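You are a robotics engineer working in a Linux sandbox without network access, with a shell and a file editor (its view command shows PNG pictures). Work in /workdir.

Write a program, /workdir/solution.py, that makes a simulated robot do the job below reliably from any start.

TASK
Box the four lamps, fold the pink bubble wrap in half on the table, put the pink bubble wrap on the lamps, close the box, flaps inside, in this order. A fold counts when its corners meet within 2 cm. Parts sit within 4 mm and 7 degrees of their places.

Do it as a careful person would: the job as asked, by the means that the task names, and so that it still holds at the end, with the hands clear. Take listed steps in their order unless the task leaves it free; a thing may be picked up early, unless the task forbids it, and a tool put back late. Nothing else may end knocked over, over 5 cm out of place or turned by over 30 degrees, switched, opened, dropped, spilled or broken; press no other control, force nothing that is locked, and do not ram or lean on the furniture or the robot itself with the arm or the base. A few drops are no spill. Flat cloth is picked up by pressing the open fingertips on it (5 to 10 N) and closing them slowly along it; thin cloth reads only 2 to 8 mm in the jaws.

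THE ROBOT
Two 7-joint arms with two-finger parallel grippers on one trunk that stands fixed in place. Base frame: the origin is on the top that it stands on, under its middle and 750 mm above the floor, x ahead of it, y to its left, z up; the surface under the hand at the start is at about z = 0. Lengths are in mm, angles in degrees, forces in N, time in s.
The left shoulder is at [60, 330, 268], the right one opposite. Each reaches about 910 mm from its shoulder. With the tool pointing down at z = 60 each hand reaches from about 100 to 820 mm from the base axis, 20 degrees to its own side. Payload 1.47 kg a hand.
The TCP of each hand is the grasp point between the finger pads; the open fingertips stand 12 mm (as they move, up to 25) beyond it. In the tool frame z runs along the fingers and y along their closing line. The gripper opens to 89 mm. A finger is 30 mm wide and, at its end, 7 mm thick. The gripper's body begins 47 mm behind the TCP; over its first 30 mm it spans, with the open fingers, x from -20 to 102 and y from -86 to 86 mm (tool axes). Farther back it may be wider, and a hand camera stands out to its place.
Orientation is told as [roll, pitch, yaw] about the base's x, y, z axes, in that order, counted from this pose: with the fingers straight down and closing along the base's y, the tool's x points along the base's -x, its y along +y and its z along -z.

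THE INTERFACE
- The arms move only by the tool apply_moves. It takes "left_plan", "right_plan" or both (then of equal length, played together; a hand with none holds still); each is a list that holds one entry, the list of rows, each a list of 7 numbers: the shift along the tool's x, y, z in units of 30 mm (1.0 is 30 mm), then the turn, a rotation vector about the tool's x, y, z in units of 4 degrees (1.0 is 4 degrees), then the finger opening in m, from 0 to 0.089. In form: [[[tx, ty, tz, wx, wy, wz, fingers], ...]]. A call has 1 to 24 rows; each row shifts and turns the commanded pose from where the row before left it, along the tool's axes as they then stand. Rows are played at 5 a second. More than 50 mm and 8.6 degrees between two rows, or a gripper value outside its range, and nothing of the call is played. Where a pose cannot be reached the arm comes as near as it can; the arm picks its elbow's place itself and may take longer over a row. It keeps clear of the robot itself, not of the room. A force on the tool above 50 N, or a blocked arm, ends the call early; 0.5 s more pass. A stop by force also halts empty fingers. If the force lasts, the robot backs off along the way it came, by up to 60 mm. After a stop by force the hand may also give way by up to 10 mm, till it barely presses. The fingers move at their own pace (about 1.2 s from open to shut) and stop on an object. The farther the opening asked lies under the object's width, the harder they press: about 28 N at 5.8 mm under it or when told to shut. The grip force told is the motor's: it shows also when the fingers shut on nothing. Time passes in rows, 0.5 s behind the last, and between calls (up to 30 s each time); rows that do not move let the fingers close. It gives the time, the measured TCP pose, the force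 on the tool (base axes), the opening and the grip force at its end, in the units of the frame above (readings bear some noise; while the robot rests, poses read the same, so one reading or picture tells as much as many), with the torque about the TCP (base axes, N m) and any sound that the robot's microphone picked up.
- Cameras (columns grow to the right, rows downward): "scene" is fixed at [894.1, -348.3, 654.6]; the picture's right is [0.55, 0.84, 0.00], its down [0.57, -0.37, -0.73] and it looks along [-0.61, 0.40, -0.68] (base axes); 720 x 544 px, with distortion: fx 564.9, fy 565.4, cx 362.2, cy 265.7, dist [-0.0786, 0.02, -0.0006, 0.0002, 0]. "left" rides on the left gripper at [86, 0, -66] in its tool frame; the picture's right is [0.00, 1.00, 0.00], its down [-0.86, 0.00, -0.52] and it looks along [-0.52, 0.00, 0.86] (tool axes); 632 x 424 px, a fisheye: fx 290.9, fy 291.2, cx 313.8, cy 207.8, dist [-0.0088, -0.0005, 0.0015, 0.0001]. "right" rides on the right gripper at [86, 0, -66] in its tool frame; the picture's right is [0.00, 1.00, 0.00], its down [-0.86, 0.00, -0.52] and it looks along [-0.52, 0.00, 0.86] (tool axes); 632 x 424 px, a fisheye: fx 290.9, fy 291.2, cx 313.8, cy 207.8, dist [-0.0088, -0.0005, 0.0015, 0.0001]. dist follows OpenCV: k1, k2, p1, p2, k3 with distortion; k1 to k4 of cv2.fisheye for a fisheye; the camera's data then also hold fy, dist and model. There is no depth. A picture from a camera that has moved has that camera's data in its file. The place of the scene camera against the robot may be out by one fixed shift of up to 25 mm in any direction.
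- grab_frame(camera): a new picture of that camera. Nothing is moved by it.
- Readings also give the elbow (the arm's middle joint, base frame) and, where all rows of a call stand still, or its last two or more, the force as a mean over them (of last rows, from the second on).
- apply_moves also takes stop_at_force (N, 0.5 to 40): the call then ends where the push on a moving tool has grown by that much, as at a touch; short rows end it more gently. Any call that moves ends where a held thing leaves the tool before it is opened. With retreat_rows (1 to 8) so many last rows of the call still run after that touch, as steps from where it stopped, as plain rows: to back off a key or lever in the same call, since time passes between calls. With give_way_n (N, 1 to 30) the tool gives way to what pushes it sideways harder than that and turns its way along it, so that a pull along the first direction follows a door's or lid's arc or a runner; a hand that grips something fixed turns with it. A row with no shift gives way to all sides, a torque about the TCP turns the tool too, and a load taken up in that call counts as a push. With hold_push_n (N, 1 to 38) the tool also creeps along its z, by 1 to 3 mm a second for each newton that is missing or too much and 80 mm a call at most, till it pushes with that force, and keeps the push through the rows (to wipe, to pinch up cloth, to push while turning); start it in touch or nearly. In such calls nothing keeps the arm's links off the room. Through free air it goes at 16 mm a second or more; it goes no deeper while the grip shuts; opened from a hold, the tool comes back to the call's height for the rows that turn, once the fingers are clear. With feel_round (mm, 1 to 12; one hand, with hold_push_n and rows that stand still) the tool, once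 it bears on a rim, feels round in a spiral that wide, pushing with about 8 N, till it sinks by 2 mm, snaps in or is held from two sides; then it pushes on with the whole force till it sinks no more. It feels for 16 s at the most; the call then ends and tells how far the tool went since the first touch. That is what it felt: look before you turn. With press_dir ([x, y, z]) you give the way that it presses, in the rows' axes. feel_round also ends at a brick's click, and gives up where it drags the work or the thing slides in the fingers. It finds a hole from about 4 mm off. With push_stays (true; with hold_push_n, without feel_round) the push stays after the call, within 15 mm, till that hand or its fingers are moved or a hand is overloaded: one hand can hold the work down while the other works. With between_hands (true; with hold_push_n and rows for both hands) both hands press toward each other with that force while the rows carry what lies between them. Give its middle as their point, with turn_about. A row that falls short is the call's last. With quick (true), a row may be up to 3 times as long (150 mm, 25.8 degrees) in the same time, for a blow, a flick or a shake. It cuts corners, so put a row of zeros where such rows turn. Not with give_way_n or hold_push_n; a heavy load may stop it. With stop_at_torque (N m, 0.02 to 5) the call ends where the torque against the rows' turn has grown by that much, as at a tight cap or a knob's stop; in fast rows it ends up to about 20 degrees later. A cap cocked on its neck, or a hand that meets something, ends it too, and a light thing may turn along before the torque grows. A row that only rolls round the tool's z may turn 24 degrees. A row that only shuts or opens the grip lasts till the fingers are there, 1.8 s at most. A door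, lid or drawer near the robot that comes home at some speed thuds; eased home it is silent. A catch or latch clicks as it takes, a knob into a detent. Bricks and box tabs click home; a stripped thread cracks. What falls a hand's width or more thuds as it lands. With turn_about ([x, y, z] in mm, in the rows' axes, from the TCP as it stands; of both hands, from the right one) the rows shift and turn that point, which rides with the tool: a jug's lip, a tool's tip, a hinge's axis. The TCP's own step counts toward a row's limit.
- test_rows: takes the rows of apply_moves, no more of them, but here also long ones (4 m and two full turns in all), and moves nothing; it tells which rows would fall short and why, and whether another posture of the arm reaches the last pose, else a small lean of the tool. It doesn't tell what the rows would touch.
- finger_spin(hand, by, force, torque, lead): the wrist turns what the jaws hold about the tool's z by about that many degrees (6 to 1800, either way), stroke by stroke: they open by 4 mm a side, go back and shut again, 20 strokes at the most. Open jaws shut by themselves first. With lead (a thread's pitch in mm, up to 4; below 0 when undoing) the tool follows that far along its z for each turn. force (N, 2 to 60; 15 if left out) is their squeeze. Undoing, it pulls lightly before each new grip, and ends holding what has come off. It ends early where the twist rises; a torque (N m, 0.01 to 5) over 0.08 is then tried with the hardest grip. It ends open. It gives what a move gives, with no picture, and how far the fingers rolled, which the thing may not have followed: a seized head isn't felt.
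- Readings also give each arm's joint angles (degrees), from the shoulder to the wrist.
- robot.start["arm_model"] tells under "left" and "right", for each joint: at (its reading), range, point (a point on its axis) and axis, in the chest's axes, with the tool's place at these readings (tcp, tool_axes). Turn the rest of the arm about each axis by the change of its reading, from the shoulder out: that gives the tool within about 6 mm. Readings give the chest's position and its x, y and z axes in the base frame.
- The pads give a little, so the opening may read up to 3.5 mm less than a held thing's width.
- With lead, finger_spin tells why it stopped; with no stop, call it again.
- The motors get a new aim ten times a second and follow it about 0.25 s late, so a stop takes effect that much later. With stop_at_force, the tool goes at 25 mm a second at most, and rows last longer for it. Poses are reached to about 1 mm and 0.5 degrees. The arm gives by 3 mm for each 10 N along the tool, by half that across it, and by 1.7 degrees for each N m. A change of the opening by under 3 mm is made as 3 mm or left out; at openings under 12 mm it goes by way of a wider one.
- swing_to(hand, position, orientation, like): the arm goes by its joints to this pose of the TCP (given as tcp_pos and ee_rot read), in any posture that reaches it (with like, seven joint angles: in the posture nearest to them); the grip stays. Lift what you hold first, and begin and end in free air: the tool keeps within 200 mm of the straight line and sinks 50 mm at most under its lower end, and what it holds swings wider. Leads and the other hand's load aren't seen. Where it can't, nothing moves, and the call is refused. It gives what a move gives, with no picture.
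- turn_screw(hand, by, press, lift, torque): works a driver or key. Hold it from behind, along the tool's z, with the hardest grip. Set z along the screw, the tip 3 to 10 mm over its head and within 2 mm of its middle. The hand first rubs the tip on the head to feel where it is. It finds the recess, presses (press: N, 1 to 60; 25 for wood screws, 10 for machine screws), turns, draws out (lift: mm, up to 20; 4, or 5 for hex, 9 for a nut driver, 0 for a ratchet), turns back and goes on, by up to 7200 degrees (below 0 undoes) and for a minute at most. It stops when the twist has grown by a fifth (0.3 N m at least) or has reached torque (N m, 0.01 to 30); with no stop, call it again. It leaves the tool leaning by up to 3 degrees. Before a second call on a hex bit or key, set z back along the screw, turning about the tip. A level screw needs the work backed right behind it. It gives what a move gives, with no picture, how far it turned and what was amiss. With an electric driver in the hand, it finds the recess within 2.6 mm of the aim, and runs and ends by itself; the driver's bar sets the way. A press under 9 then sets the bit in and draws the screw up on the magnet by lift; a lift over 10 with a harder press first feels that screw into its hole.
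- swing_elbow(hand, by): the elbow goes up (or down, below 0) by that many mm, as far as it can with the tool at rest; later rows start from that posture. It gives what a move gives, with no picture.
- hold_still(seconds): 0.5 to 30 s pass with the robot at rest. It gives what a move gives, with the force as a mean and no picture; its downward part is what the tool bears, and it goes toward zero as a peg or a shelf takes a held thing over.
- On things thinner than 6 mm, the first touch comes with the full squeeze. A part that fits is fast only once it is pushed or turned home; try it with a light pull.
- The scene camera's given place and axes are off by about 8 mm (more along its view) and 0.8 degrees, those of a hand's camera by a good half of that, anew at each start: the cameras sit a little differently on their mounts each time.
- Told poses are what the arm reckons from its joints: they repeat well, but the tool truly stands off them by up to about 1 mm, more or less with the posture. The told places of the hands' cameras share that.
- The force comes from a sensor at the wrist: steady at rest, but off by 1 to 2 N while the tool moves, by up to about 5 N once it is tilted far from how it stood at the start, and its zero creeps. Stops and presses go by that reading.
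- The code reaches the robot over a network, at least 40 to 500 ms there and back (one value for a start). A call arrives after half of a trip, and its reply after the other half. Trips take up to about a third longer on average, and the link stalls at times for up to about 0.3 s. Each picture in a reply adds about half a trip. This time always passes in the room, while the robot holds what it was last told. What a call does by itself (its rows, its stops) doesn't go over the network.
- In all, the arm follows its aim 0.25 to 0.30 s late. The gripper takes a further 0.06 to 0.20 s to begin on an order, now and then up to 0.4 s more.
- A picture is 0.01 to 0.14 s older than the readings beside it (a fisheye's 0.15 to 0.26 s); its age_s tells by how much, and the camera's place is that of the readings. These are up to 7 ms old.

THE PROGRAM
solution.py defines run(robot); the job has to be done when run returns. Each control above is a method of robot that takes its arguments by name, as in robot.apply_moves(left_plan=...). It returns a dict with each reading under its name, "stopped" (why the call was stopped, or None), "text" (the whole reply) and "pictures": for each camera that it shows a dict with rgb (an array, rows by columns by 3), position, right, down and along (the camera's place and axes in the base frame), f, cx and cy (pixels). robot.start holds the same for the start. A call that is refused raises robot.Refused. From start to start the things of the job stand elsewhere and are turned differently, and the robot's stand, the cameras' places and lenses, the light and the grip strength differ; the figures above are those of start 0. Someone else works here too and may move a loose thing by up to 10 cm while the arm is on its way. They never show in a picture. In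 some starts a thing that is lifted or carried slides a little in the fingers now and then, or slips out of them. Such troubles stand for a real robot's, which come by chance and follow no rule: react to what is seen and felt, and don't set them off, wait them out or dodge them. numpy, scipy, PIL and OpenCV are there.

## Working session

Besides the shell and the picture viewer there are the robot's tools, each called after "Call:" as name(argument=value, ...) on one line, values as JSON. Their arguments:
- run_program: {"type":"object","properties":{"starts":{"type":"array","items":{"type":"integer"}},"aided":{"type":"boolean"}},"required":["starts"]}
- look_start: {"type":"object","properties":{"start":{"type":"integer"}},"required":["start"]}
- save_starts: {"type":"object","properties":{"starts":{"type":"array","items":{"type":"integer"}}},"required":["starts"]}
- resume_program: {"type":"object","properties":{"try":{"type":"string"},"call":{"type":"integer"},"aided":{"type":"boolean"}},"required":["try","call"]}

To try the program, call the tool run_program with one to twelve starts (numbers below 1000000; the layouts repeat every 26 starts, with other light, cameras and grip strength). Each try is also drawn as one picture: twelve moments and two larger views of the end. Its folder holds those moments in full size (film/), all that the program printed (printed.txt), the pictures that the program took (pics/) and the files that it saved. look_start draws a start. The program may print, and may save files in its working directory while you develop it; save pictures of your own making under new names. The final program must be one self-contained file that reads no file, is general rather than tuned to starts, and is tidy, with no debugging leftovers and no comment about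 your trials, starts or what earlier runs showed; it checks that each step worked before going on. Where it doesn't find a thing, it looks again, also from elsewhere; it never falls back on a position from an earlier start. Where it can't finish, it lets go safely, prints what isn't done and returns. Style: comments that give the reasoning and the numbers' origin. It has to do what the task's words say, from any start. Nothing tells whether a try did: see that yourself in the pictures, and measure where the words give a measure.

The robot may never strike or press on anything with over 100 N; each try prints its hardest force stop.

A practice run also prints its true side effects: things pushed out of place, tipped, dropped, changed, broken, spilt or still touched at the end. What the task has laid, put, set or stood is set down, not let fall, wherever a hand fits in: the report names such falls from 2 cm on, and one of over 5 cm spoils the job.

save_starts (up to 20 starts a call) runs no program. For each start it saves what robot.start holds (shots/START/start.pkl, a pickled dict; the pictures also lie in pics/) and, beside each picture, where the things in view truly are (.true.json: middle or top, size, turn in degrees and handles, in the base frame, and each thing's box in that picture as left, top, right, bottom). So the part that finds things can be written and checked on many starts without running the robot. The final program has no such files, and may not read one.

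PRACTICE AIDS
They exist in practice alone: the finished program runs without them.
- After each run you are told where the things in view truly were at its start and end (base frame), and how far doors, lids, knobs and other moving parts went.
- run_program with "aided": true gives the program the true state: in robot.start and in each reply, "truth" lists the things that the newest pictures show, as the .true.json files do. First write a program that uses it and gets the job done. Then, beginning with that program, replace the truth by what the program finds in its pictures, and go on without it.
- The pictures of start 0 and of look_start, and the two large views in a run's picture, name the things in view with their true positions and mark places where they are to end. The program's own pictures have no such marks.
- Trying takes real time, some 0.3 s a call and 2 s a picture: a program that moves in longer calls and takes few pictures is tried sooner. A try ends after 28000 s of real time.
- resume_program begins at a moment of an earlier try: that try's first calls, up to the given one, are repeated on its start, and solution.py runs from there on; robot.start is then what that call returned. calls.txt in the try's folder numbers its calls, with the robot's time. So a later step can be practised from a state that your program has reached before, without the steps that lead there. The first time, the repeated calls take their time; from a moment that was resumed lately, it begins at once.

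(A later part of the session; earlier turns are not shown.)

```bash
cd /workdir; sed -n 1,330p src/d_job.py
```

```text
# ---------------------------------------------------------------- the job

def lower_tip(axes, opening):
    """From the TCP to the lower fingertip's inner edge, for a hand that leans in its closing plane."""
    return axes[:, 2] * tip(opening) - axes[:, 1] * np.sign(axes[2, 1]) * opening / 2


def closing_about(point, axes, start, end, rows):
    """Waypoints that change the opening while the lower fingertip stays at a point."""
    return [To(point - lower_tip(axes, opening), axes, opening) for opening in np.linspace(start, end, rows + 1)[1:]]


def runs(flags):
    """(first, one past last) of each run of true values."""
    return np.flatnonzero(np.diff(np.r_[0, flags, 0])).reshape(-1, 2)


class Job:
    """The steps. The box is slid to two work places, both counted from the bin beside it:

    for packing, with its lid away from the robot, where it covers neither lamps nor wrap;
    for closing, with its lid to the left, so that one hand is at its front and one behind the lid.
    """

    def __init__(self, robot):
        self.arms = Arms(robot)
        self.bin = self.box = self.wrap = None  # parameters as last seen
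        self.lane = None  # y of the packing place

    # ------------------------------------------------------------ getting ready

    def get_ready(self):
        self.arms.park('left')
        self.survey()
        self.bring_box_to_pack()
        self.box = self.calibrate('right', Box, self.box)
        self.arms.park('right')
        self.arms.cameras['left'].balance(self.arms.view('left', np.array([420., self.lane + 330, 0]), 500, 180))
        if self.see_wrap() is not FlatWrap:
            raise Setback('the wrap does not lie open')
        self.wrap = self.calibrate('left', FlatWrap, self.wrap)

    def wide_views(self, hand):
        """Views of the hand's half of the table from high up, one after the other."""
        sign = 1 if hand == 'left' else -1
        for x, y in ((380, 170), (400, 0), (380, 340)):
            yield self.arms.view(hand, np.array([x, sign * y, 0.]), 520, 180)

    def survey(self):
        for view in self.wide_views('right'):
            view.camera.balance(view)
            if self.bin is None:
                self.bin = locate(Bin, view)
            if self.box is None:
                self.box = locate(Box, view)
            if self.bin is not None and self.box is not None:
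                break
        else:
            raise Setback('the box and the bin beside it were not both seen')
        # The flap on the bin's side (167 from the box's middle, x from 418 to 587) stays 20 off the rim.
        out = Bin(self.bin).v * np.sign(Bin(self.bin).v[1])
        self.lane = self.bin[1] + max((130.5 - (x - self.bin[0]) * out[0]) / out[1] for x in (418, 587)) + 187

    def calibrate(self, hand, shape, pose):
        """Finds how a camera sits on its mount: the one mount for which views from all round agree."""
        camera = self.arms.cameras[hand]
        camera.calibrated = False
        for _ in range(2):
            views = []
            for distance, swing, tilt in ((420, 0, 0), (300, -80, 20), (270, 0, 0), (300, 80, 20)):
                toward = at_height(pose, 0) - SHOULDER[hand]
                target = SHOULDER[hand] + unit(toward) * min(norm(toward), 560) + UP * shape.height
                view = self.arms.view(hand, target, distance, heading(-toward) + swing, tilt)
                seen = locate(shape, view, pose)
                if seen is not None:
                    # The mount's error explains 20 mm at most; beyond that the thing was moved.
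                    views = views + [view] if apart(seen, pose) < 20 else [view]
                    pose = seen
            if len(views) >= 3:
                fitted, support = fit(shape, views, pose)
                if support > .65:
                    camera.calibrated = True
                    return fitted
        raise Setback(f'the views of the {hand} camera do not agree')

    # ------------------------------------------------------------ moving the box

    def spot_box(self, view):
        pose = locate(Box, view, self.box)
        if pose is not None:
            self.box = pose
            learn_card(view, pose)
        return pose is not None

    def see_box(self):
        """The right camera's view from above the box."""
        self.arms.park('left')
        view = self.arms.view('right', at_height(self.box, 50), 300)
        if self.spot_box(view) and apart(view.place, self.box) < 40:
            return view
        if any(self.spot_box(wide) for wide in self.wide_views('right')):
            view = self.arms.view('right', at_height(self.box, 50), 300)
            if self.spot_box(view):
                return view
        raise Setback('the open box is not to be seen')

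    def bring_box_to_pack(self):
        return self.bring_box(np.array([500., self.lane, 0]), -90)

    def bring_box_to_close(self):
        return self.bring_box(np.array([480., self.lane + 130, 0]), 0)

    def bring_box(self, spot, yaw):
        """Slides the box to a place unless it is there. Gives the view that shows it there."""
        turning_spot = np.array([430., self.lane + 35, 0])  # the flaps swing clear of the bin here
        for _ in range(5):
            view = self.see_box()
            box = Box(self.box)
            if apart(box.centre, spot) < 15 and abs(box.yaw - yaw) < 5:
                return view
            # The gripper's body, 86 to each side, must clear the bin, and the arm its own shoulder.
            wall = box.at(0, -90, 0)
            lack = max(100 - Bin(self.bin).clearance(wall), 200 - apart(wall, SHOULDER['right']))
            if lack > 0:
                self.nudge_box(unit(turning_spot + (0, 40, 0) - box.centre), lack + 30)
            elif abs(box.yaw - yaw) > 15:
                self.drag_box([(turning_spot, None), (turning_spot, yaw), (spot, yaw)])
            else:
                self.drag_box([(spot, yaw)])
        raise Setback('the box does not come to its work place')

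    def nudge_box(self, direction, distance):
        """Pushes the box from inside with the shut fingers, their tips between lamps (45) and rim (60)."""
        arms, box = self.arms, Box(self.box)
        to_wall = min(85 / max(abs(direction @ box.u), 1e-3), 75 / max(abs(direction @ box.v), 1e-3))
        start = box.centre + direction * (to_wall - 25)
        arms.swing('right', start + UP * arms.SWING_HEIGHT, pointing_down(easy_yaw('right', start, box.yaw)))
        arms.go('right', To(start + UP * 120, opening=0, rows=6), To(start + UP * 73))
        arms.shift('right', direction * (25 + distance), step=12)
        arms.go('right', To(arms.place['right'] - direction * 10), To(arms.place['right'] + UP * 100, opening=OPEN))

    def drag_box(self, stations):
        """Slides the box through (middle, yaw) stations, held by the top 13 mm of its front wall."""
        arms, box = self.arms, Box(self.box)

        def grasp(centre, yaw, z):
            return Frame([*centre[:2], yaw]).at(0, -90, z)

        def wrist_travel(flip):
            facing = azimuth('right', grasp(box.centre, box.yaw, 0))
            now = (box.yaw + flip - facing) % 360
            return max(abs(now - 180 + (0 if yaw is None else yaw - box.yaw)
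                           - azimuth('right', grasp(centre, box.yaw if yaw is None else yaw, 0)) + facing)
                       for centre, yaw in [(box.centre, None), *stations])

        flip = min((0, 180), key=wrist_travel)
        arms.swing('right', grasp(box.centre, box.yaw, 230), pointing_down(box.yaw + flip))
        arms.grip('right', 40)
        if not self.spot_box(arms.look('right')) or apart(self.box, box.centre) > 25:
            return
        box = Box(self.box)
        arms.go('right', To(grasp(box.centre, box.yaw, 95), pointing_down(box.yaw + flip)))
        if arms.go('right', To(grasp(box.centre, box.yaw, 71)), step=6, stop_at_force=8):
            return
        arms.grip('right', 0)
        way, centre, yaw = [], box.centre, box.yaw
        for next_centre, next_yaw in stations:
            next_yaw = yaw if next_yaw is None else next_yaw
            count = int(abs(next_yaw - yaw) / 6) + 1
            for k in np.arange(1, count + 1) / count:
                between = yaw + (next_yaw - yaw) * k
                way.append(To(grasp(centre + (next_centre - centre) * k, between, 71), pointing_down(between + flip)))
            centre, yaw = next_centre, next_yaw
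        arms.go('right', *way, step=20)
        arms.grip('right', 24)
        arms.go('right', To(arms.place['right'] + UP * 45), To(at_height(arms.place['right'], 210), opening=OPEN))

    # ------------------------------------------------------------ the lamps

    def box_lamps(self):
        """Side by side the lamps take 186 of the 196 mm, and a finger needs 15 beside a wall.

        So the two wide ones go in first, one near each wall; the fingers then spread what is in
        the box to the walls before the next goes into the gap, the short one last.
        """
        spread_for = None
        for _ in range(12):
            view = self.bring_box_to_pack()
            filled = lamp_columns(view, Box(self.box)) > .5
            # One to four lamps show 47, 94, 129 and 169 wide.
            packed = int(np.searchsorted((20, 68, 111, 149), filled.sum()))
            if packed == 4:
                return
            first, last = max(runs(~filled), key=lambda run: run[1] - run[0])
            shown = np.array([filled[:first].sum(), filled[last:].sum()])
            counts = np.round(shown / 43)
            gap = np.array([first, last - 1]) - Box.INSIDE + np.minimum(counts, 1) * (2, -2)
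            widest_gap = (Box.INSIDE - shown - 4 * counts) * (-1, 1)
            if spread_for != packed and np.ptp(gap) < min(np.ptp(widest_gap), 100) - 4:
                self.spread(gap, widest_gap)
                spread_for = packed
                continue
            lamps = self.see_lamps(4 - packed)
            lamp = max(lamps, key=lambda pose: pose[4] if packed < 2 else pose[3])
            # The right arm reaches 700 with the fingers down.
            hand = 'right' if apart(lamp, SHOULDER['right']) < 690 else 'left'
            lamp = self.pick_lamp(hand, lamp)
            if self.draw_out(hand, lamp):
                continue
            play = max(0, (np.ptp(gap) - lamp[4] - Lamp.BULGE) / 2 - 15.5)
            self.put_lamp(hand, lamp, gap.mean() + (play if counts[1] <= counts[0] else -play))
        raise Setback('the four lamps are not all in the box')

    def see_lamps(self, wanted):
        """The lamps outside the box and the bin; if some are missing, it looks from elsewhere."""
        most = []
        for x, y, distance in ((300, 300, 400), (400, 220, 480), (240, 380, 380), (300, 60, 480)):
            toward = np.array([x, self.lane + y, 0.]) - SHOULDER['right']
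            view = self.arms.view('right', SHOULDER['right'] + unit(toward) * min(norm(toward), 600), distance)
            Box(self.box).hide_in(view)
            lamps = [pose for pose in find_lamps(view) if pose[1] > self.bin[1] + 150]
            if len(lamps) >= wanted:
                return lamps
            most = max(most, lamps, key=len)
        if not most:
            raise Setback('a lamp is not to be seen')
        return most

    @staticmethod
    def lamp_grasp_height(lamp):
        """The fingertips go down to 13 above the table, below the lamp's widest part."""
        return 13 + tip(lamp[4] + Lamp.BULGE)

    def pick_lamp(self, hand, lamp):
        arms = self.arms
        arms.park(OTHER[hand])
        yaw = easy_yaw(hand, at_height(lamp, 0), lamp[2])
        arms.swing(hand, at_height(lamp, arms.SWING_HEIGHT), pointing_down(yaw))
        arms.go(hand, To(at_height(lamp, 135), opening=lamp[4] + 20, rows=3))
        view = arms.look(hand)
        Box(self.box).hide_in(view)
        seen, support = fit(Lamp, [view], lamp, reaches=(24, 14, 6))
        if support < .6 or abs(seen[3] - lamp[3]) > 14:
            raise Setback('the lamp is no longer where it was seen')
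        lamp, width = seen, seen[4] + Lamp.BULGE
        yaw += wrapped(lamp[2] - yaw, 180)
        arms.go(hand, To(at_height(lamp, 76), pointing_down(yaw), width + 14))
        if arms.go(hand, To(at_height(lamp, self.lamp_grasp_height(lamp))), step=6, stop_at_force=6):
            raise Setback('the fingers met something beside the lamp')
        # The lamps are glass: 7 mm under their width holds with about 13 N, half the full squeeze.
        arms.go(hand, To(opening=width + 1, rows=2), To(opening=width - 7, rows=3), To())
        for _ in range(2):
            if arms.squeeze(hand) < 7:
                arms.go(hand, To(opening=arms.opening[hand] - 3, rows=2), To())
        if arms.squeeze(hand) < 5:
            raise Setback('the fingers closed on no lamp')
        return lamp

    def draw_out(self, hand, lamp):
        """If an end of the held lamp lies under a flap, slides it out and lets go, to be seen whole."""
        arms, frame, box = self.arms, Frame(lamp), Box(self.box)
        for shift in sorted(range(-90, 91, 10), key=abs):
            # Its hidden end may be up to 15 farther than it seems.
            half = lamp[3] / 2 + (15 if shift else 0)
            if not any(box.covers(frame.at(shift + end * half, side * lamp[4] / 2, 0), 6) for end in (-1, 1) for side in (-1, 1)):
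                break
        if shift:
            arms.shift(hand, frame.u * shift, step=12)
            arms.grip(hand, arms.width(hand) + 14)
            arms.rise(hand, 120)
        return bool(shift)

    def put_lamp(self, hand, lamp, u):
        arms, box, seat = self.arms, Box(self.box), self.lamp_grasp_height(lamp)
        yaw = easy_yaw(hand, box.at(u, 0, 0), box.yaw + 90)
        arms.go(hand, To(at_height(arms.place[hand], 120), rows=3), To(box.at(u, 0, 120), pointing_down(yaw)),
                To(box.at(u, 0, seat + 68)))
        # One picture shows whether the box is still there and how the lamp sits in the fingers.
        for _ in range(3):
            view, planned = arms.look(hand), box
            offset = self.lamp_offset(hand, view, lamp, seat)
            held = np.stack(np.meshgrid((-95, 95), (-28, 28), (seat - 42, seat)), -1).reshape(-1, 3)
            view.hide(arms.tcp(hand) + held @ arms.tool_axes(hand).T)
            if not self.spot_box(view):
                raise Setback('the box is not to be seen under the lamp')
            box = Box(self.box)
            yaw += wrapped(box.yaw - planned.yaw)
            if apart(box.centre, planned.centre) < 15:
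                break
            arms.go(hand, To(at_height(arms.place[hand], 135)), To(box.at(u, 0, 135), pointing_down(yaw)),
                    To(box.at(u, 0, seat + 68)))
        forward = -level(yaw)
        aim = box.at(u, 0, 0) - forward * offset
        # The long lamps have 2.5 mm to spare at each end. Where one meets the rim (it then stops
        # over 30 high), it is tried a little to either side.
        for dodge in (0, 4, -4, 9, -9):
            spot = aim + forward * dodge
            arms.go(hand, To(at_height(arms.place[hand], seat + 66)), To(spot + UP * (seat + 66), pointing_down(yaw)))
            arms.go(hand, To(spot + UP * (seat + 4)), step=5, stop_at_force=5)
            if arms.tcp(hand)[2] < seat + 30:
                arms.grip(hand, arms.width(hand) + 7)
                arms.shift(hand, UP * 60, step=15)
                return
        raise Setback('the lamp does not go into the box')

    def lamp_offset(self, hand, view, lamp, seat):
        """How far the held lamp's middle is from the TCP along the tool's x, by the end under the camera."""
        arms = self.arms
        x, y = np.meshgrid(np.arange(25., 125), np.arange(-8., 9, 2))
        points = arms.tcp(hand) + np.stack([x, y, np.full(x.shape, seat - 22)], -1) @ arms.tool_axes(hand).T
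        film = view.chart(points, Camera.film_in_box).mean(0) > 0
        if film[:15].mean() < .6:
            raise Setback('the lamp is not in the fingers')
        end = 25 + max(runs(film), key=lambda run: run[1] - run[0])[1] - .5
        return end - (lamp[3] / 2 + 2.5)

    def spread(self, gap, widest_gap):
        """Opens the fingers (9 thick each) in a gap, so that they push the lamps to the walls."""
        arms, box = self.arms, Box(self.box)
        axes = pointing_down(easy_yaw('right', box.centre, box.yaw + 90))
        arms.swing('right', box.at(gap.mean(), 0, arms.SWING_HEIGHT), axes)
        arms.go('right', To(box.at(gap.mean(), 0, 85), opening=0, rows=6))
        arms.go('right', To(box.at(gap.mean(), 0, 38)), step=6, stop_at_force=5)
        opening = min(np.ptp(widest_gap) - 18, OPEN)
        arms.go('right', To(box.at(widest_gap.mean(), 0, arms.place['right'][2]), opening=opening, rows=10))
        arms.go('right', To(opening=opening - 8, rows=2), To(arms.place['right'] + UP * 70))

    # ------------------------------------------------------------ the wrap

    def see_wrap(self):
```

```bash
cd /workdir; sed -n 330,800p src/d_job.py
```

```text
    def see_wrap(self):
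        """Finds the wrap on the table with the left camera. Gives its shape, flat or folded."""
        arms = self.arms
        arms.park('right')
        for x, y, distance in ((500, 380, 420), (400, 250, 500), (450, 520, 500)):
            view = arms.view('left', np.array([x, self.lane + y, 0.]), distance, 180)
            for shape in (FlatWrap, FoldedWrap):
                self.wrap = locate(shape, view)
                if self.wrap is not None:
                    return shape
        raise Setback('the wrap is not to be seen lying open or folded')

    def fold_wrap(self):
        if self.see_wrap() is FlatWrap:
            self.pinch_middle()
            self.lay_folded()
        self.see_fold()

    def see_fold(self):
        """Looks at the folded wrap from straight above."""
        self.arms.park('right')
        view = self.arms.view('left', Frame(self.wrap).at(0, -75, 0), 280, 180)
        pose = locate(FoldedWrap, view, self.wrap)
        if pose is None:
            raise Setback('the wrap does not lie folded')
        self.wrap = pose
        return view

    def pinch_middle(self):
        """Pinched up in its middle, the sheet hangs in two equal halves."""
        arms = self.arms
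        # Pinched square, this sheet hangs askew; a turn of the jaws by 12 degrees evens that out.
        skew = 12.2
        arms.swing('left', at_height(self.wrap, arms.SWING_HEIGHT), pointing_down(self.wrap[2] + 180 + skew))
        pose = locate(FlatWrap, arms.look('left'), self.wrap)
        if pose is None or apart(pose, self.wrap) > 30:
            raise Setback('the wrap is no longer where it was seen')
        self.wrap, opening = pose, 60
        axes = pointing_down(pose[2] + 180 + skew)
        arms.go('left', To(at_height(pose, 80), axes, opening), To(at_height(pose, tip(opening) + 14)))
        arms.go('left', To(at_height(pose, tip(opening) - 5)), step=3, stop_at_force=3)
        arms.go('left', To(), To(opening=0, rows=12), To(rows=2), hold_push_n=7)
        arms.go('left', To(arms.place['left'] + UP * 180, pointing_down(180)), step=20)
        if not self.holds_wrap(arms.look('left')):
            raise Setback('the wrap did not come up with the fingers')

    def holds_wrap(self, view):
        """The fold of a held sheet runs from between the fingertips toward the camera."""
        arms = self.arms
        x, z = np.meshgrid(np.arange(25., 70, 3), np.arange(10., 30, 3))
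        points = arms.tcp('left') + np.stack([x, np.zeros(x.shape), z], -1) @ arms.tool_axes('left').T
        flat = fit(FlatWrap, [view], self.wrap[:3])[1] > .6
        return view.share(points, Camera.pink) > .5 and not flat

    def lay_folded(self):
        """The hanging edges touch the table together; the hand then draws the fold away and down."""
        arms = self.arms
        # Beyond where the open lid will lie (to 410 from the lane), and short of the other things.
        fold = Frame([540, self.lane + 560, 0])
        axes = leaning(180, fold.v, 45)

        def tips_at(v, z):
            return To(fold.at(0, v, z) - axes[:, 2] * 24, axes)

        arms.go('left', tips_at(-165, 170), step=15, turn_step=6)
        arms.go('left', *[tips_at(v, z) for v, z in ((-115, 120), (-65, 70), (-25, 35), (0, 12))], step=12)
        # The loop swells as it is let go. The hand backs off with it, so as not to roll the upper half.
        point = arms.place['left'] + lower_tip(axes, 7)
        way = closing_about(point, axes, 7, 70, 8)
        arms.go('left', *[to._replace(place=to.place + fold.v * .7 * max(0, to.opening - 15)) for to in way])
        here = arms.place['left']
        arms.go('left', To(here + fold.v * 15 + UP * 2), To(here + fold.v * 25 + UP * 80), step=20)
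        self.wrap = np.array([*fold.centre[:2], 0, *FoldedWrap.rest])

    def cover_lamps(self):
        view = self.bring_box_to_close()
        if not self.wrap_is_inside(view):
            self.see_fold()
            self.take_by_fold()
            self.lay_in_box()
            if not self.wrap_is_inside(self.see_box()):
                raise Setback('the wrap does not lie inside the box')

    def wrap_is_inside(self, view):
        box = Box(self.box)
        u, v = np.meshgrid(np.arange(-130, 131, 4), np.arange(-120, 121, 4))
        pink = view.chart(box.at(u, v, 62), Camera.pink) > 0
        return pink[(abs(u) < 60) & (abs(v) < 45)].mean() > .9 and pink[(abs(u) > 110) | (abs(v) > 103)].mean() < .02

    def take_by_fold(self):
        """One finger slides under the loop; closed to 17 only, the jaws hold it without shifting the halves."""
        arms, sheet = self.arms, Frame(self.wrap)
        axes, opening = leaning(sheet.yaw + 180, sheet.v, 45), 66
        point = sheet.at(0, -24, 9)
        ready = point - lower_tip(axes, opening)
        arms.swing('left', at_height(ready + sheet.v * 45, arms.SWING_HEIGHT), axes)
        arms.go('left', To(ready + sheet.v * 45 + UP * 60, opening=opening), To(ready + sheet.v * 40), step=20)
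        arms.go('left', To(ready), step=8)
        arms.go('left', *closing_about(point, axes, opening, 17, 8), To(rows=3))
        here = arms.place['left']
        arms.go('left', *[To(here + sheet.v * v + UP * z) for v, z in ((-30, 60), (-80, 170), (-85, 250))], step=15)

    def lay_in_box(self):
        """As on the table: the free edges touch the lamps near the front, the fold goes to the hinge."""
        arms, box, opening = self.arms, Box(self.box), self.arms.opening['left']
        axes = leaning(box.yaw + 180, box.v, 45)

        def tip_at(v, z):
            return To(box.at(0, v, z) - lower_tip(axes, opening), axes)

        arms.go('left', tip_at(-40, 245), step=20)
        arms.wait(1)
        if not self.holds_wrap(arms.look('left')):
            raise Setback('the wrap is not in the fingers')
        arms.go('left', *[tip_at(v, z) for v, z in ((-40, 205), (-35, 175), (-5, 125), (25, 85), (50, 56))], step=12)
        arms.go('left', *closing_about(box.at(0, 50, 56), axes, opening, 70, 6))
        here = arms.place['left']
        arms.go('left', To(here + box.v * 25 + UP * 10), To(here + box.v * 45 + UP * 30), step=10)
        arms.shift('left', box.v * 90 + UP * 120, step=20)

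    # ------------------------------------------------------------ closing

    def close_box(self):
        self.see_box()
        # Each flap shoves the wrap's upper half sideways. The sheet's own skew is toward +u, so
        # the +u flap comes last and takes some of it back.
        for side in (-1, 1):
            self.fold_flap(side)
        self.see_flaps()
        self.lower_lid()
        self.tuck_in()
        self.see_lid()

    def fold_flap(self, side):
        """The shut fingers slide under the flap from the front, sweep it over and press it flat."""
        arms, box = self.arms, Box(self.box)
        axes = leaning(box.yaw + 90, -box.v, 40)

        def tips_at(u, v, z):
            return To(box.at(side * u, v, z) - axes[:, 2] * tip(0), axes, 0)

        arms.swing('right', tips_at(150, -125, 190).place, axes)
        arms.go('right', tips_at(150, -125, 170), tips_at(150, -125, 22))
        arc = (150, -72, 22), (148, -72, 50), (140, -70, 78), (122, -66, 98), (100, -60, 108), (72, -58, 102), (55, -58, 85)
        arms.go('right', *[tips_at(*point) for point in arc], step=14)
        arms.go('right', tips_at(50, -58, 71), step=5)
        arms.wait(3)  # the crease sets a little; let go, the flap springs back to about 36 degrees
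        arms.go('right', tips_at(55, -58, 90), tips_at(70, -60, 130), tips_at(70, -90, 170), step=20)
        self.box[4 if side < 0 else 5] = 36

    def see_flaps(self):
        self.see_box()

    def on_lid(self, angle):
        """Where the left hand's shut fingers, leant 40 degrees back, go to hold the lid at an angle.

        First their flat lifts the lid's end from below, then their tips push on its outer face,
        nearer to the hinge as it comes down, so as to leave room for the other hand.
        """
        box = Box(self.box)
        axes = leaning(box.yaw + 90, box.v, 40)
        outward = box.v * sind(angle) + UP * cosd(angle)
        if angle > 130:
            point = box.on_lid(angle, 0, 176) + axes[:, 2] * 16 - axes[:, 0] * 16.5
        elif angle > 40:
            point = box.on_lid(angle, 0, 160) + outward * 1.5 - axes[:, 0] * 15
        else:
            point = box.on_lid(angle, 0, np.interp(angle, (12, 40), (150, 130))) + outward * 1.5 + axes[:, 0] * 15
        return To(point - axes[:, 2] * tip(0), axes, 0)

    def right_tips_at(self, v, z, lean):
        """The right hand from the front, open to 80, with the lower edge of its fingertips at (v, z)."""
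        box = Box(self.box)
        axes = leaning(box.yaw + 90, -box.v, lean)
        return To(box.at(0, v, z) - axes[:, 2] * tip(80) - axes[:, 0] * 15, axes, 80)

    def lower_lid(self):
        """The right hand holds both flaps down, one with each finger, till the lid is over them."""
        arms, box = self.arms, Box(self.box)
        hover = self.right_tips_at(-72, 188, 45)
        arms.swing('right', at_height(hover.place, max(hover.place[2], arms.SWING_HEIGHT)), hover.axes)
        arms.go('right', self.right_tips_at(-72, 150, 45)._replace(rows=5))
        arms.go('right', self.right_tips_at(-72, 68, 45), step=12)
        arms.go('right', self.right_tips_at(-72, 58, 45), step=3)
        # The open lid sags by a few degrees; the fingers come in below that, from beyond the tuck.
        under = self.on_lid(max(self.box[3] + 3, 188.5))
        behind = under.place + box.v * 50
        arms.swing('left', at_height(behind, 230), under.axes)
        arms.go('left', To(behind + UP * 60, opening=0, rows=5), To(behind, rows=3), under._replace(rows=3))
        arms.go('left', *[self.on_lid(angle) for angle in np.linspace(188.5, 35, 22)[1:]], step=25)
        here = arms.place['right']
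        arms.go('right', To(here + UP * 6), To(here + UP * 8 - box.v * 60), step=15)
        arms.go('left', *[self.on_lid(angle) for angle in (28, 20, 14, 12.2)])

    def tuck_in(self):
        """The tuck stands at 68 degrees and so points past the front wall; it has to be bent to 90."""
        arms = self.arms
        arms.go('right', self.right_tips_at(-135, 106, 55))
        # Card springs back the less the longer it is held: first the lid's hinge and the flaps are set.
        arms.go('left', self.on_lid(4), step=6)
        arms.go('left', self.on_lid(-2), step=2, stop_at_force=2)
        arms.wait(30)
        arms.go('left', self.on_lid(12.2), step=12)
        # The right fingertips follow the tuck's end on its arc; then the lid comes down and they leave.
        arc = [(-110, 106), (-104, 103), (-102, 95), (-99, 88), (-94, 81), (-89, 76)] + [(-84, 73)] * 4
        right = [self.right_tips_at(v, z, 55) for v, z in arc + [(-105, 73), (-125, 73), (-125, 73)]]
        left = [self.on_lid(angle) for angle in [12.2] * 7 + [10.3, 7.7, 6.2, 3.9, 1.7, 0]]
        arms.play({'right': [to[:3] for to in right], 'left': [to[:3] for to in left]})
        arms.wait(30)
        arms.shift('left', UP * 28, step=1.5)  # eased off slowly, the lid gathers no speed to jump open
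        arms.shift('left', UP * 62)
        arms.go('right', self.right_tips_at(-150, 200, 55))

    def see_lid(self):
        self.arms.park('left')
        box = Box(self.box)
        self.arms.view('right', box.at(0, 0, 50), 280, box.yaw + 180, 45)

    # ------------------------------------------------------------ when something went wrong

    def let_go(self):
        """Sets down whatever a hand may hold, opens it and lifts it clear."""
        arms = self.arms
        for hand in SHOULDER:
            if arms.squeeze(hand) > 4 and arms.width(hand) > 25:
                arms.go(hand, To(at_height(arms.place[hand], 28)), step=6, stop_at_force=4)
            if arms.opening[hand] < 60:
                arms.grip(hand, min(arms.width(hand) + 20, OPEN))
            arms.rise(hand, arms.SWING_HEIGHT)
            arms.grip(hand, OPEN)


def run(robot):
    job = Job(robot)
    steps = [('make room and set up the cameras', job.get_ready, 3),
             ('box the four lamps', job.box_lamps, 7),
             ('fold the wrap in half', job.fold_wrap, 4),
             ('put the wrap on the lamps', job.cover_lamps, 4),
             ('close the box', job.close_box, 1)]
    for number, (name, step, attempts) in enumerate(steps):
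        for _ in range(attempts):
            try:
                step()
                break
            except Setback as setback:
                print(f'Could not {name}: {setback}')
                try:
                    job.let_go()
                except Setback as second:
                    print(f'Could not lift the hands clear: {second}')
        else:
            print('Not done:', '; '.join(name for name, _, _ in steps[number:]))
            return
    print('Done.')
```

```bash
cd /workdir; cat src/z_harness.py; cat src/res.py; cat x/e3.py; cat dev/logs.py dev/dbg.py dev/t13.py
```

```text
# ================= practice harness (never part of the final file) =================
import pickle, copy, functools, traceback
np.set_printoptions(precision=1, suppress=True, linewidth=200)
LOG, TRUTH, STATES, STACK = [], {}, {}, []
TRACE = open('trace.txt', 'w')
class Tap:
    def __init__(s, robot):
        s.r, s.start, s.Refused, s.n = robot, robot.start, robot.Refused, 0; s.take(robot.start)
    def take(s, rep):
        tr = rep.get('truth') or []
        if isinstance(tr, dict): tr = tr.get('things', tr)
        for t in tr:
            n = t['name']
            if 'wrapped lamp' in n: n = 'lamp%d' % round(max(t['size']))
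            old = TRUTH.get(n)
            if old and (n in ('pink bubble wrap', 'mailer box') or n[:4] == 'lamp' and n != 'lamps') and 'left_tcp_pos' in rep:
                d = np.subtract(t['centre'], old['centre']); near = min(norm(np.subtract(rep[h+'_tcp_pos'], c)) for h in SHOULDER for c in (t['centre'], old['centre']))
                if norm(d) > 3: print(s.n, STACK[-1:], n, old['centre'], '->', t['centre'], 'hand %.0f' % near, np.array(rep['left_tcp_pos']).round(), np.array(rep['right_tcp_pos']).round(), file=TRACE, flush=True)
            TRUTH[n] = t
        if rep.get('heard') and 'thud' not in str(rep['heard']): print('  HEARD', rep['heard'], rep.get('clock'))
        if rep.get('stopped') and 'as was asked' not in rep['stopped']: print('  STOP', s.n, rep['stopped'][:150])
        return rep
    def __getattr__(s, name):
        def call(**kw):
            s.n += 1; return s.take(getattr(s.r, name)(**kw))
        return call
def say(*a): print(*a, file=NOTES, flush=True)
def wst():
    w = TRUTH.get('pink bubble wrap')
    if not w: return ''
    C = np.array(w['own_corners']); ex = unit(C[3]-C[0]); ey = np.cross(UP, ex); b = TRUTH.get('mailer box'); loc = ''
    if b and apart(w['centre'], b['centre']) < 110:
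        f = Frame([*b['centre'][:2], b['yaw']]); loc = ' in box ' + ' '.join('(%d,%d,%d)' % (*f.local(c), c[2]) for c in C)
    d = [(int((C[i]-C[j])@ex), int((C[i]-C[j])@ey)) for i, j in ((1, 0), (2, 3))]
    return 'wrap top%d d%s%s gaps %.0f %.0f' % (w['top_z'], *d, norm(C[0]-C[1]), norm(C[2]-C[3])) + loc
def bst(job):
    b = TRUTH.get('mailer box')
    if not b or job.box is None: return ''
    return 'boxerr %s ' % (job.box[:3]-[*b['centre'][:2], b['yaw']]) + ' '.join('%s%.0f' % (k[11:13], TRUTH[k]['now']) for k in sorted(TRUTH) if k.startswith('mailer box '))
def lst(job):
    b = TRUTH.get('mailer box')
    if not b: return ''
    f = Frame([*b['centre'][:2], b['yaw']])
    return ' '.join('%s(%d,%d,%d)' % (n[4:], *f.local(np.array(t['centre'])), t['centre'][2]) for n, t in TRUTH.items() if n[:4] == 'lamp' and n != 'lamps' and apart(t['centre'], f.centre) < 130)
def tapped(name):
    f = getattr(Job, name)
    @functools.wraps(f)
    def g(job, *a, **k):
        STACK.append(name); arms = job.arms
        STATES[arms.robot.n] = STATES.get(arms.robot.n) or dict(at=name, bin=job.bin, box=copy.deepcopy(job.box), wrap=copy.deepcopy(job.wrap), lane=job.lane, opening=dict(arms.opening), cams={h: dict(vars(c)) for h, c in arms.cameras.items()})
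        pickle.dump(STATES, open('states.pkl', 'wb')); n0 = arms.robot.n
        try: r = f(job, *a, **k)
        except Setback as e: say('  '*len(STACK)+name, n0, 'SETBACK', e); raise
        finally: STACK.pop()
        extra = ''
        if name in ('calibrate',): extra = '%s %s' % (r, arms.cameras[a[0]].mount)
        elif name == 'survey': extra = 'lane %.0f bin %s %s' % (job.lane, job.bin, bst(job))
        elif name in ('see_box', 'drag_box', 'nudge_box'): extra = '%s %s %s' % (job.box, bst(job), lst(job))
        elif name == 'see_lamps': extra = ' '.join(str(p[:5]) for p in r)
        elif name == 'pick_lamp': extra = '%s %s w%.1f f%.1f' % (a[0], r[:5], arms.width(a[0]), arms.squeeze(a[0]))
        elif name == 'lamp_offset': extra = '%.1f' % r
        elif name == 'put_lamp': extra = 'u%.0f high %.0f %s' % (a[2], arms.place[a[0]][2]-60-job.lamp_grasp_height(a[1]), lst(job))
        elif name == 'spread': extra = '%s %s %s' % (*a, lst(job))
        elif name in ('see_fold', 'see_wrap', 'pinch_middle', 'take_by_fold'): extra = '%s w%.1f %s' % (job.wrap, arms.width('left'), wst())
        else: extra = '%s %s %s' % (r if isinstance(r, (bool, float, np.bool_, tuple, np.ndarray, list)) else '', wst(), bst(job))
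        say('  '*len(STACK)+name, '%d-%d t%.0f' % (n0, arms.robot.n, arms.reading['clock']), extra)
        if name in LOUD: print(name, extra)
        return r
    setattr(Job, name, g)
LOUD = ('see_fold', 'close_box')
for name, f in list(vars(Job).items()):
    if callable(f) and not isinstance(f, staticmethod) and name[0] != '_' and name not in ('wide_views', 'spot_box', 'on_lid', 'right_tips_at', 'bring_box', 'bring_box_to_pack', 'bring_box_to_close'): tapped(name)
plain_look = Arms.look
def look(arms, hand):
    v = plain_look(arms, hand)
    LOG.append(dict(tag=STACK[-1] if STACK else '', stack=list(STACK), n=arms.robot.n, cam=hand, truth=copy.deepcopy(TRUTH), p=arms.tcp(hand), R=arms.tool_axes(hand), g=arms.width(hand), camera=dict(vars(v.camera))))
    pickle.dump(LOG, open('log.pkl', 'wb'))
    return v
Arms.look = look
plain_run = run
def run(robot):
    global NOTES
    NOTES = open('notes.txt', 'w')
    STATES['model'] = {k: robot.start[k] for k in ('arm_model', 'chest position')}
    plain_run(Tap(robot))
#!/usr/bin/env python3
# res.py body.py RUN:CALL ... : builds a practice solution that resumes with the saved state and runs body(job)
import sys,pickle,base64,subprocess,re,zlib
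S=[]
for a in sys.argv[2:]:
    r,c=a.split(':'); st=pickle.load(open(f'/workdir/runs/{r}/states.pkl','rb')); k=max(n for n in st if n!='model' and n<=int(c)); d=dict(st[k])
    d['model']=st.get('model') or {k:pickle.load(open('/workdir/shots/%s/start.pkl'%r.split('start')[1],'rb'))[k] for k in ('arm_model','chest position')}
    d['clock']=[float(l.split()[1]) for l in open(f'/workdir/runs/{r}/calls.txt') if l.split()[0]==c][0]; d['name']=a; d['n']=int(c); print(a,k,d['at'],d['clock']); S.append(d)
open('/workdir/src/r_state.py','w').write(open(sys.argv[1]).read()+'''
import base64, zlib
SAVED = pickle.loads(zlib.decompress(base64.b64decode(%r)))
def run(robot):
    global NOTES, NAME
    NOTES = open('notes.txt', 'w'); tap = Tap(robot); first = tap.hold_still(seconds=.5)
    d = min(SAVED, key=lambda d: abs(first['clock']-.9-d['clock'])); NAME = d['name']; print(NAME); tap.n += d['n']; STATES['model'] = d['model']
    tap.start = {**first, **d['model']}; job = Job(tap)
    job.bin, job.box, job.wrap, job.lane = d['bin'], d['box'], d['wrap'], d['lane']; job.arms.opening.update(d['opening'])
    for h, c in d['cams'].items(): vars(job.arms.cameras[h]).update(c)
    try: body(job)
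    except Setback as e: print('SETBACK', e)
'''%base64.b64encode(zlib.compress(pickle.dumps(S))).decode())
subprocess.run(['/workdir/src/mk.sh','r_state.py'])
def dd():
    C = np.array(TRUTH['pink bubble wrap']['own_corners']); ex = unit(C[3]-C[0]); ey = np.cross(UP, ex)
    a, b = C[1]-C[0], C[2]-C[3]
    return 'dx%4.0f dy%4.0f rot%4.0f gap%3.0f yaw%4.0f' % ((a+b)@ex/2, (a+b)@ey/2, (b-a)@ey, max(norm(a), norm(b)), heading(ex))
def even(job, dist=40):
    arms, sheet = job.arms, Frame(job.wrap)
    start = sheet.at(0, -job.wrap[4]-22, 0); axes = pointing_down(sheet.yaw+180)
    arms.swing('left', start+UP*arms.SWING_HEIGHT, axes)
    arms.go('left', To(start+UP*(tip(0)+10), opening=0, rows=6))
    arms.go('left', To(start+UP*(tip(0)-6)), step=3, stop_at_force=3); z = arms.tcp('left')[2]
    arms.shift('left', UP*.5+sheet.v*(15+dist), step=5)
    z = dd()
    arms.shift('left', -sheet.v*12+UP*5); arms.rise('left', 120); arms.grip('left', OPEN)
    job.wrap[:2] += sheet.v[:2]*dist*.6
    return z
def lay(job, v0, out=.7):
    arms = job.arms; fold = Frame([540, job.lane+v0, 0]); axes = leaning(180, fold.v, 45)
    tips_at = lambda v, z: To(fold.at(0, v, z) - axes[:, 2] * 24, axes)
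    arms.go('left', tips_at(-165, 170), step=15, turn_step=6)
    arms.go('left', *[tips_at(v, z) for v, z in ((-115, 120), (-65, 70), (-25, 35), (0, 12))], step=12)
    held = dd(); point = arms.place['left'] + lower_tip(axes, 7)
    arms.go('left', *[to._replace(place=to.place + fold.v * out * max(0, to.opening - 15)) for to in closing_about(point, axes, 7, 70, 8)])
    here = arms.place['left']
    arms.go('left', To(here + fold.v * 15 + UP * 2), To(here + fold.v * 25 + UP * 80), step=20)
    job.wrap = np.array([540, job.lane+v0+10, 0, *FoldedWrap.rest]); return held
def take(job, mode, dyaw, depth, du=0):
    arms, sheet = job.arms, Frame(job.wrap); tw = Frame([0, 0, sheet.yaw+dyaw])
    axes, opening = leaning(tw.yaw + 180, tw.v, 45), 66
    point = sheet.at(du, -depth, 9); ready = point - lower_tip(axes, opening)
    arms.swing('left', at_height(ready + sheet.v * 45, arms.SWING_HEIGHT), axes)
    arms.go('left', To(ready + sheet.v * 45 + UP * 60, opening=opening), To(ready + sheet.v * 40), step=20)
    arms.go('left', To(ready), step=8)
    if mode == 0: arms.go('left', *closing_about(point, axes, opening, 7, 10), To(opening=0, rows=3))
    else: arms.go('left', *closing_about(point, axes, opening, 17, 8), To(rows=3))
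    here = arms.place['left']
    arms.go('left', To(here + sheet.v * -30 + UP * 60), step=15)
    if mode == 1: arms.go('left', To(opening=0, rows=5))
    arms.go('left', To(here + sheet.v * -80 + UP * 170), step=15)
    if mode == 2: arms.go('left', To(opening=0, rows=5))
def pinch(job, s, skew):
    arms = job.arms; pose = job.wrap.copy(); pose[:2] += Frame(pose).v[:2]*s; opening = 60; axes = pointing_down(pose[2]+180+skew)
    arms.swing('left', at_height(pose, arms.SWING_HEIGHT), axes)
    arms.go('left', To(at_height(pose, 80), axes, opening), To(at_height(pose, tip(opening) + 14)))
    arms.go('left', To(at_height(pose, tip(opening) - 5)), step=3, stop_at_force=3)
    arms.go('left', To(), To(opening=0, rows=12), To(rows=2), hold_push_n=7)
    arms.go('left', To(arms.place['left'] + UP * 180, pointing_down(180)), step=20)
def run(robot):
    global NOTES, LOUD
    NOTES = open('notes.txt', 'w'); out = open('out.txt', 'w'); LOUD = (); job = Job(Tap(robot)); rng = np.random.default_rng(int(abs(robot.start['left_tcp_pos'][0])*10))
    P = lambda *a: print(*a, file=out, flush=True)
    try:
        job.get_ready(); s = rng.choice([0, 2])
        pinch(job, s, 12.2); held = lay(job, 535); job.see_fold(); P('first s', s, '| held', held, '| free', dd(), job.wrap[2:])
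        for k in range(5):
            if job.wrap[4] > 135 and k in (0, 3): z = even(job, 35); job.see_fold(); P('  even', z, '|', dd(), job.wrap[2:])
            dyaw, du, o = rng.choice([-26, -13, 0]), rng.choice([-20, 0, 0, 20]), rng.choice([0, .35, .7])
            take(job, 0, dyaw, 24, du); held = lay(job, 540, o); job.see_fold(); P('  dyaw', dyaw, 'du', du, 'out', o, '| held', held, '| free', dd(), job.wrap[2:])
    except Setback as e: P('SETBACK', e)
import pickle,glob,json,os,cv2,numpy as np
def load(run):
    d=glob.glob(f'/workdir/runs/{run}')[0]
    L=pickle.load(open(d+'/log.pkl','rb')); fs=sorted(glob.glob(d+'/pics/*.png'),key=lambda f:int(os.path.basename(f).split('_')[0]))
    fs=[f for f in fs if not os.path.basename(f).startswith('000_')]
    assert len(fs)>=len(L),(len(fs),len(L))
    for e,f in zip(L,fs):
        assert e['cam'] in os.path.basename(f),(e['cam'],f)
        e['file']=f; e['pic']=json.load(open(f[:-4]+'.json')); e['pic']['rgb']=cv2.imread(f)[:,:,::-1].copy()
    return L
def mont(ims,cols=3,w=632,out='a.png',gamma=0.75):
    o=[]
    for im,t in ims:
        im=(255*(im/255.)**gamma).astype(np.uint8); h=int(w*im.shape[0]/im.shape[1]); im=cv2.resize(im,(w,h),interpolation=cv2.INTER_AREA if w<im.shape[1] else cv2.INTER_CUBIC)
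        im=np.ascontiguousarray(im[:,:,::-1]); cv2.putText(im,t,(4,16),0,0.5,(0,255,255),1); o.append(im)
    H=max(i.shape[0] for i in o); o=[np.pad(i,((0,H-i.shape[0]),(0,0),(0,0))) for i in o]
    while len(o)%cols: o.append(np.zeros_like(o[0]))
    cv2.imwrite('/workdir/dev/'+out,np.vstack([np.hstack(o[i:i+cols]) for i in range(0,len(o),cols)]))
if __name__=='__main__':
    import sys
    ims=[]
    for r in sys.argv[1].split(','):
        for e in load(r):
            if e['tag'] in sys.argv[2].split(','): ims.append((e['pic']['rgb'],r[-8:]+' '+e['tag']+' '+e['cam']))
    mont(ims,int(sys.argv[3]),int(sys.argv[4]))
from sol import *
import logs
def draw(v,shape,poses,k=2):
    im=cv2.resize(v.rgb,None,fx=k,fy=k,interpolation=cv2.INTER_CUBIC).clip(0,255).astype(np.uint8); im[cv2.resize(v.free,None,fx=k,fy=k)==0]//=2
    for x in poses:
        o=shape.outline(x,v.place); e=v.edges(o,shape.colour,4)
        for p in v.project(o[0]): cv2.circle(im,tuple((p*k+k/2).astype(int).tolist()),2,(255,0,0),-1)
        for p in e.pixels[e.found]: cv2.circle(im,tuple((p*k+k/2).astype(int).tolist()),1,(0,255,0),-1)
    return im
from dbg import *
np.set_printoptions(precision=2,suppress=True,linewidth=200)
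def views(run):
    for e in logs.load(run):
        cam=Camera(); vars(cam).update(e['camera']); T=e['truth']; b=T['mailer box']
        try: e['xt']=np.array([*b['centre'][:2],b['yaw'],T['mailer box lid']['now'],T['mailer box left flap']['now'],T['mailer box right flap']['now']])
        except KeyError: e['xt']=None
        yield e,View(cam,e['pic'],e['p'],e['R'],e['g'])
if __name__=='__main__':
  ims=[]
  for r in ('044_start0','044_start3'):
    for e,v in views(r):
        if e['tag']=='put_lamp':
            x,s=fit(Box,[v],e['xt']); print(x-e['xt'],s); ims.append((draw(v,Box,[x]),r))
  logs.mont(ims[:2],2,950)
```

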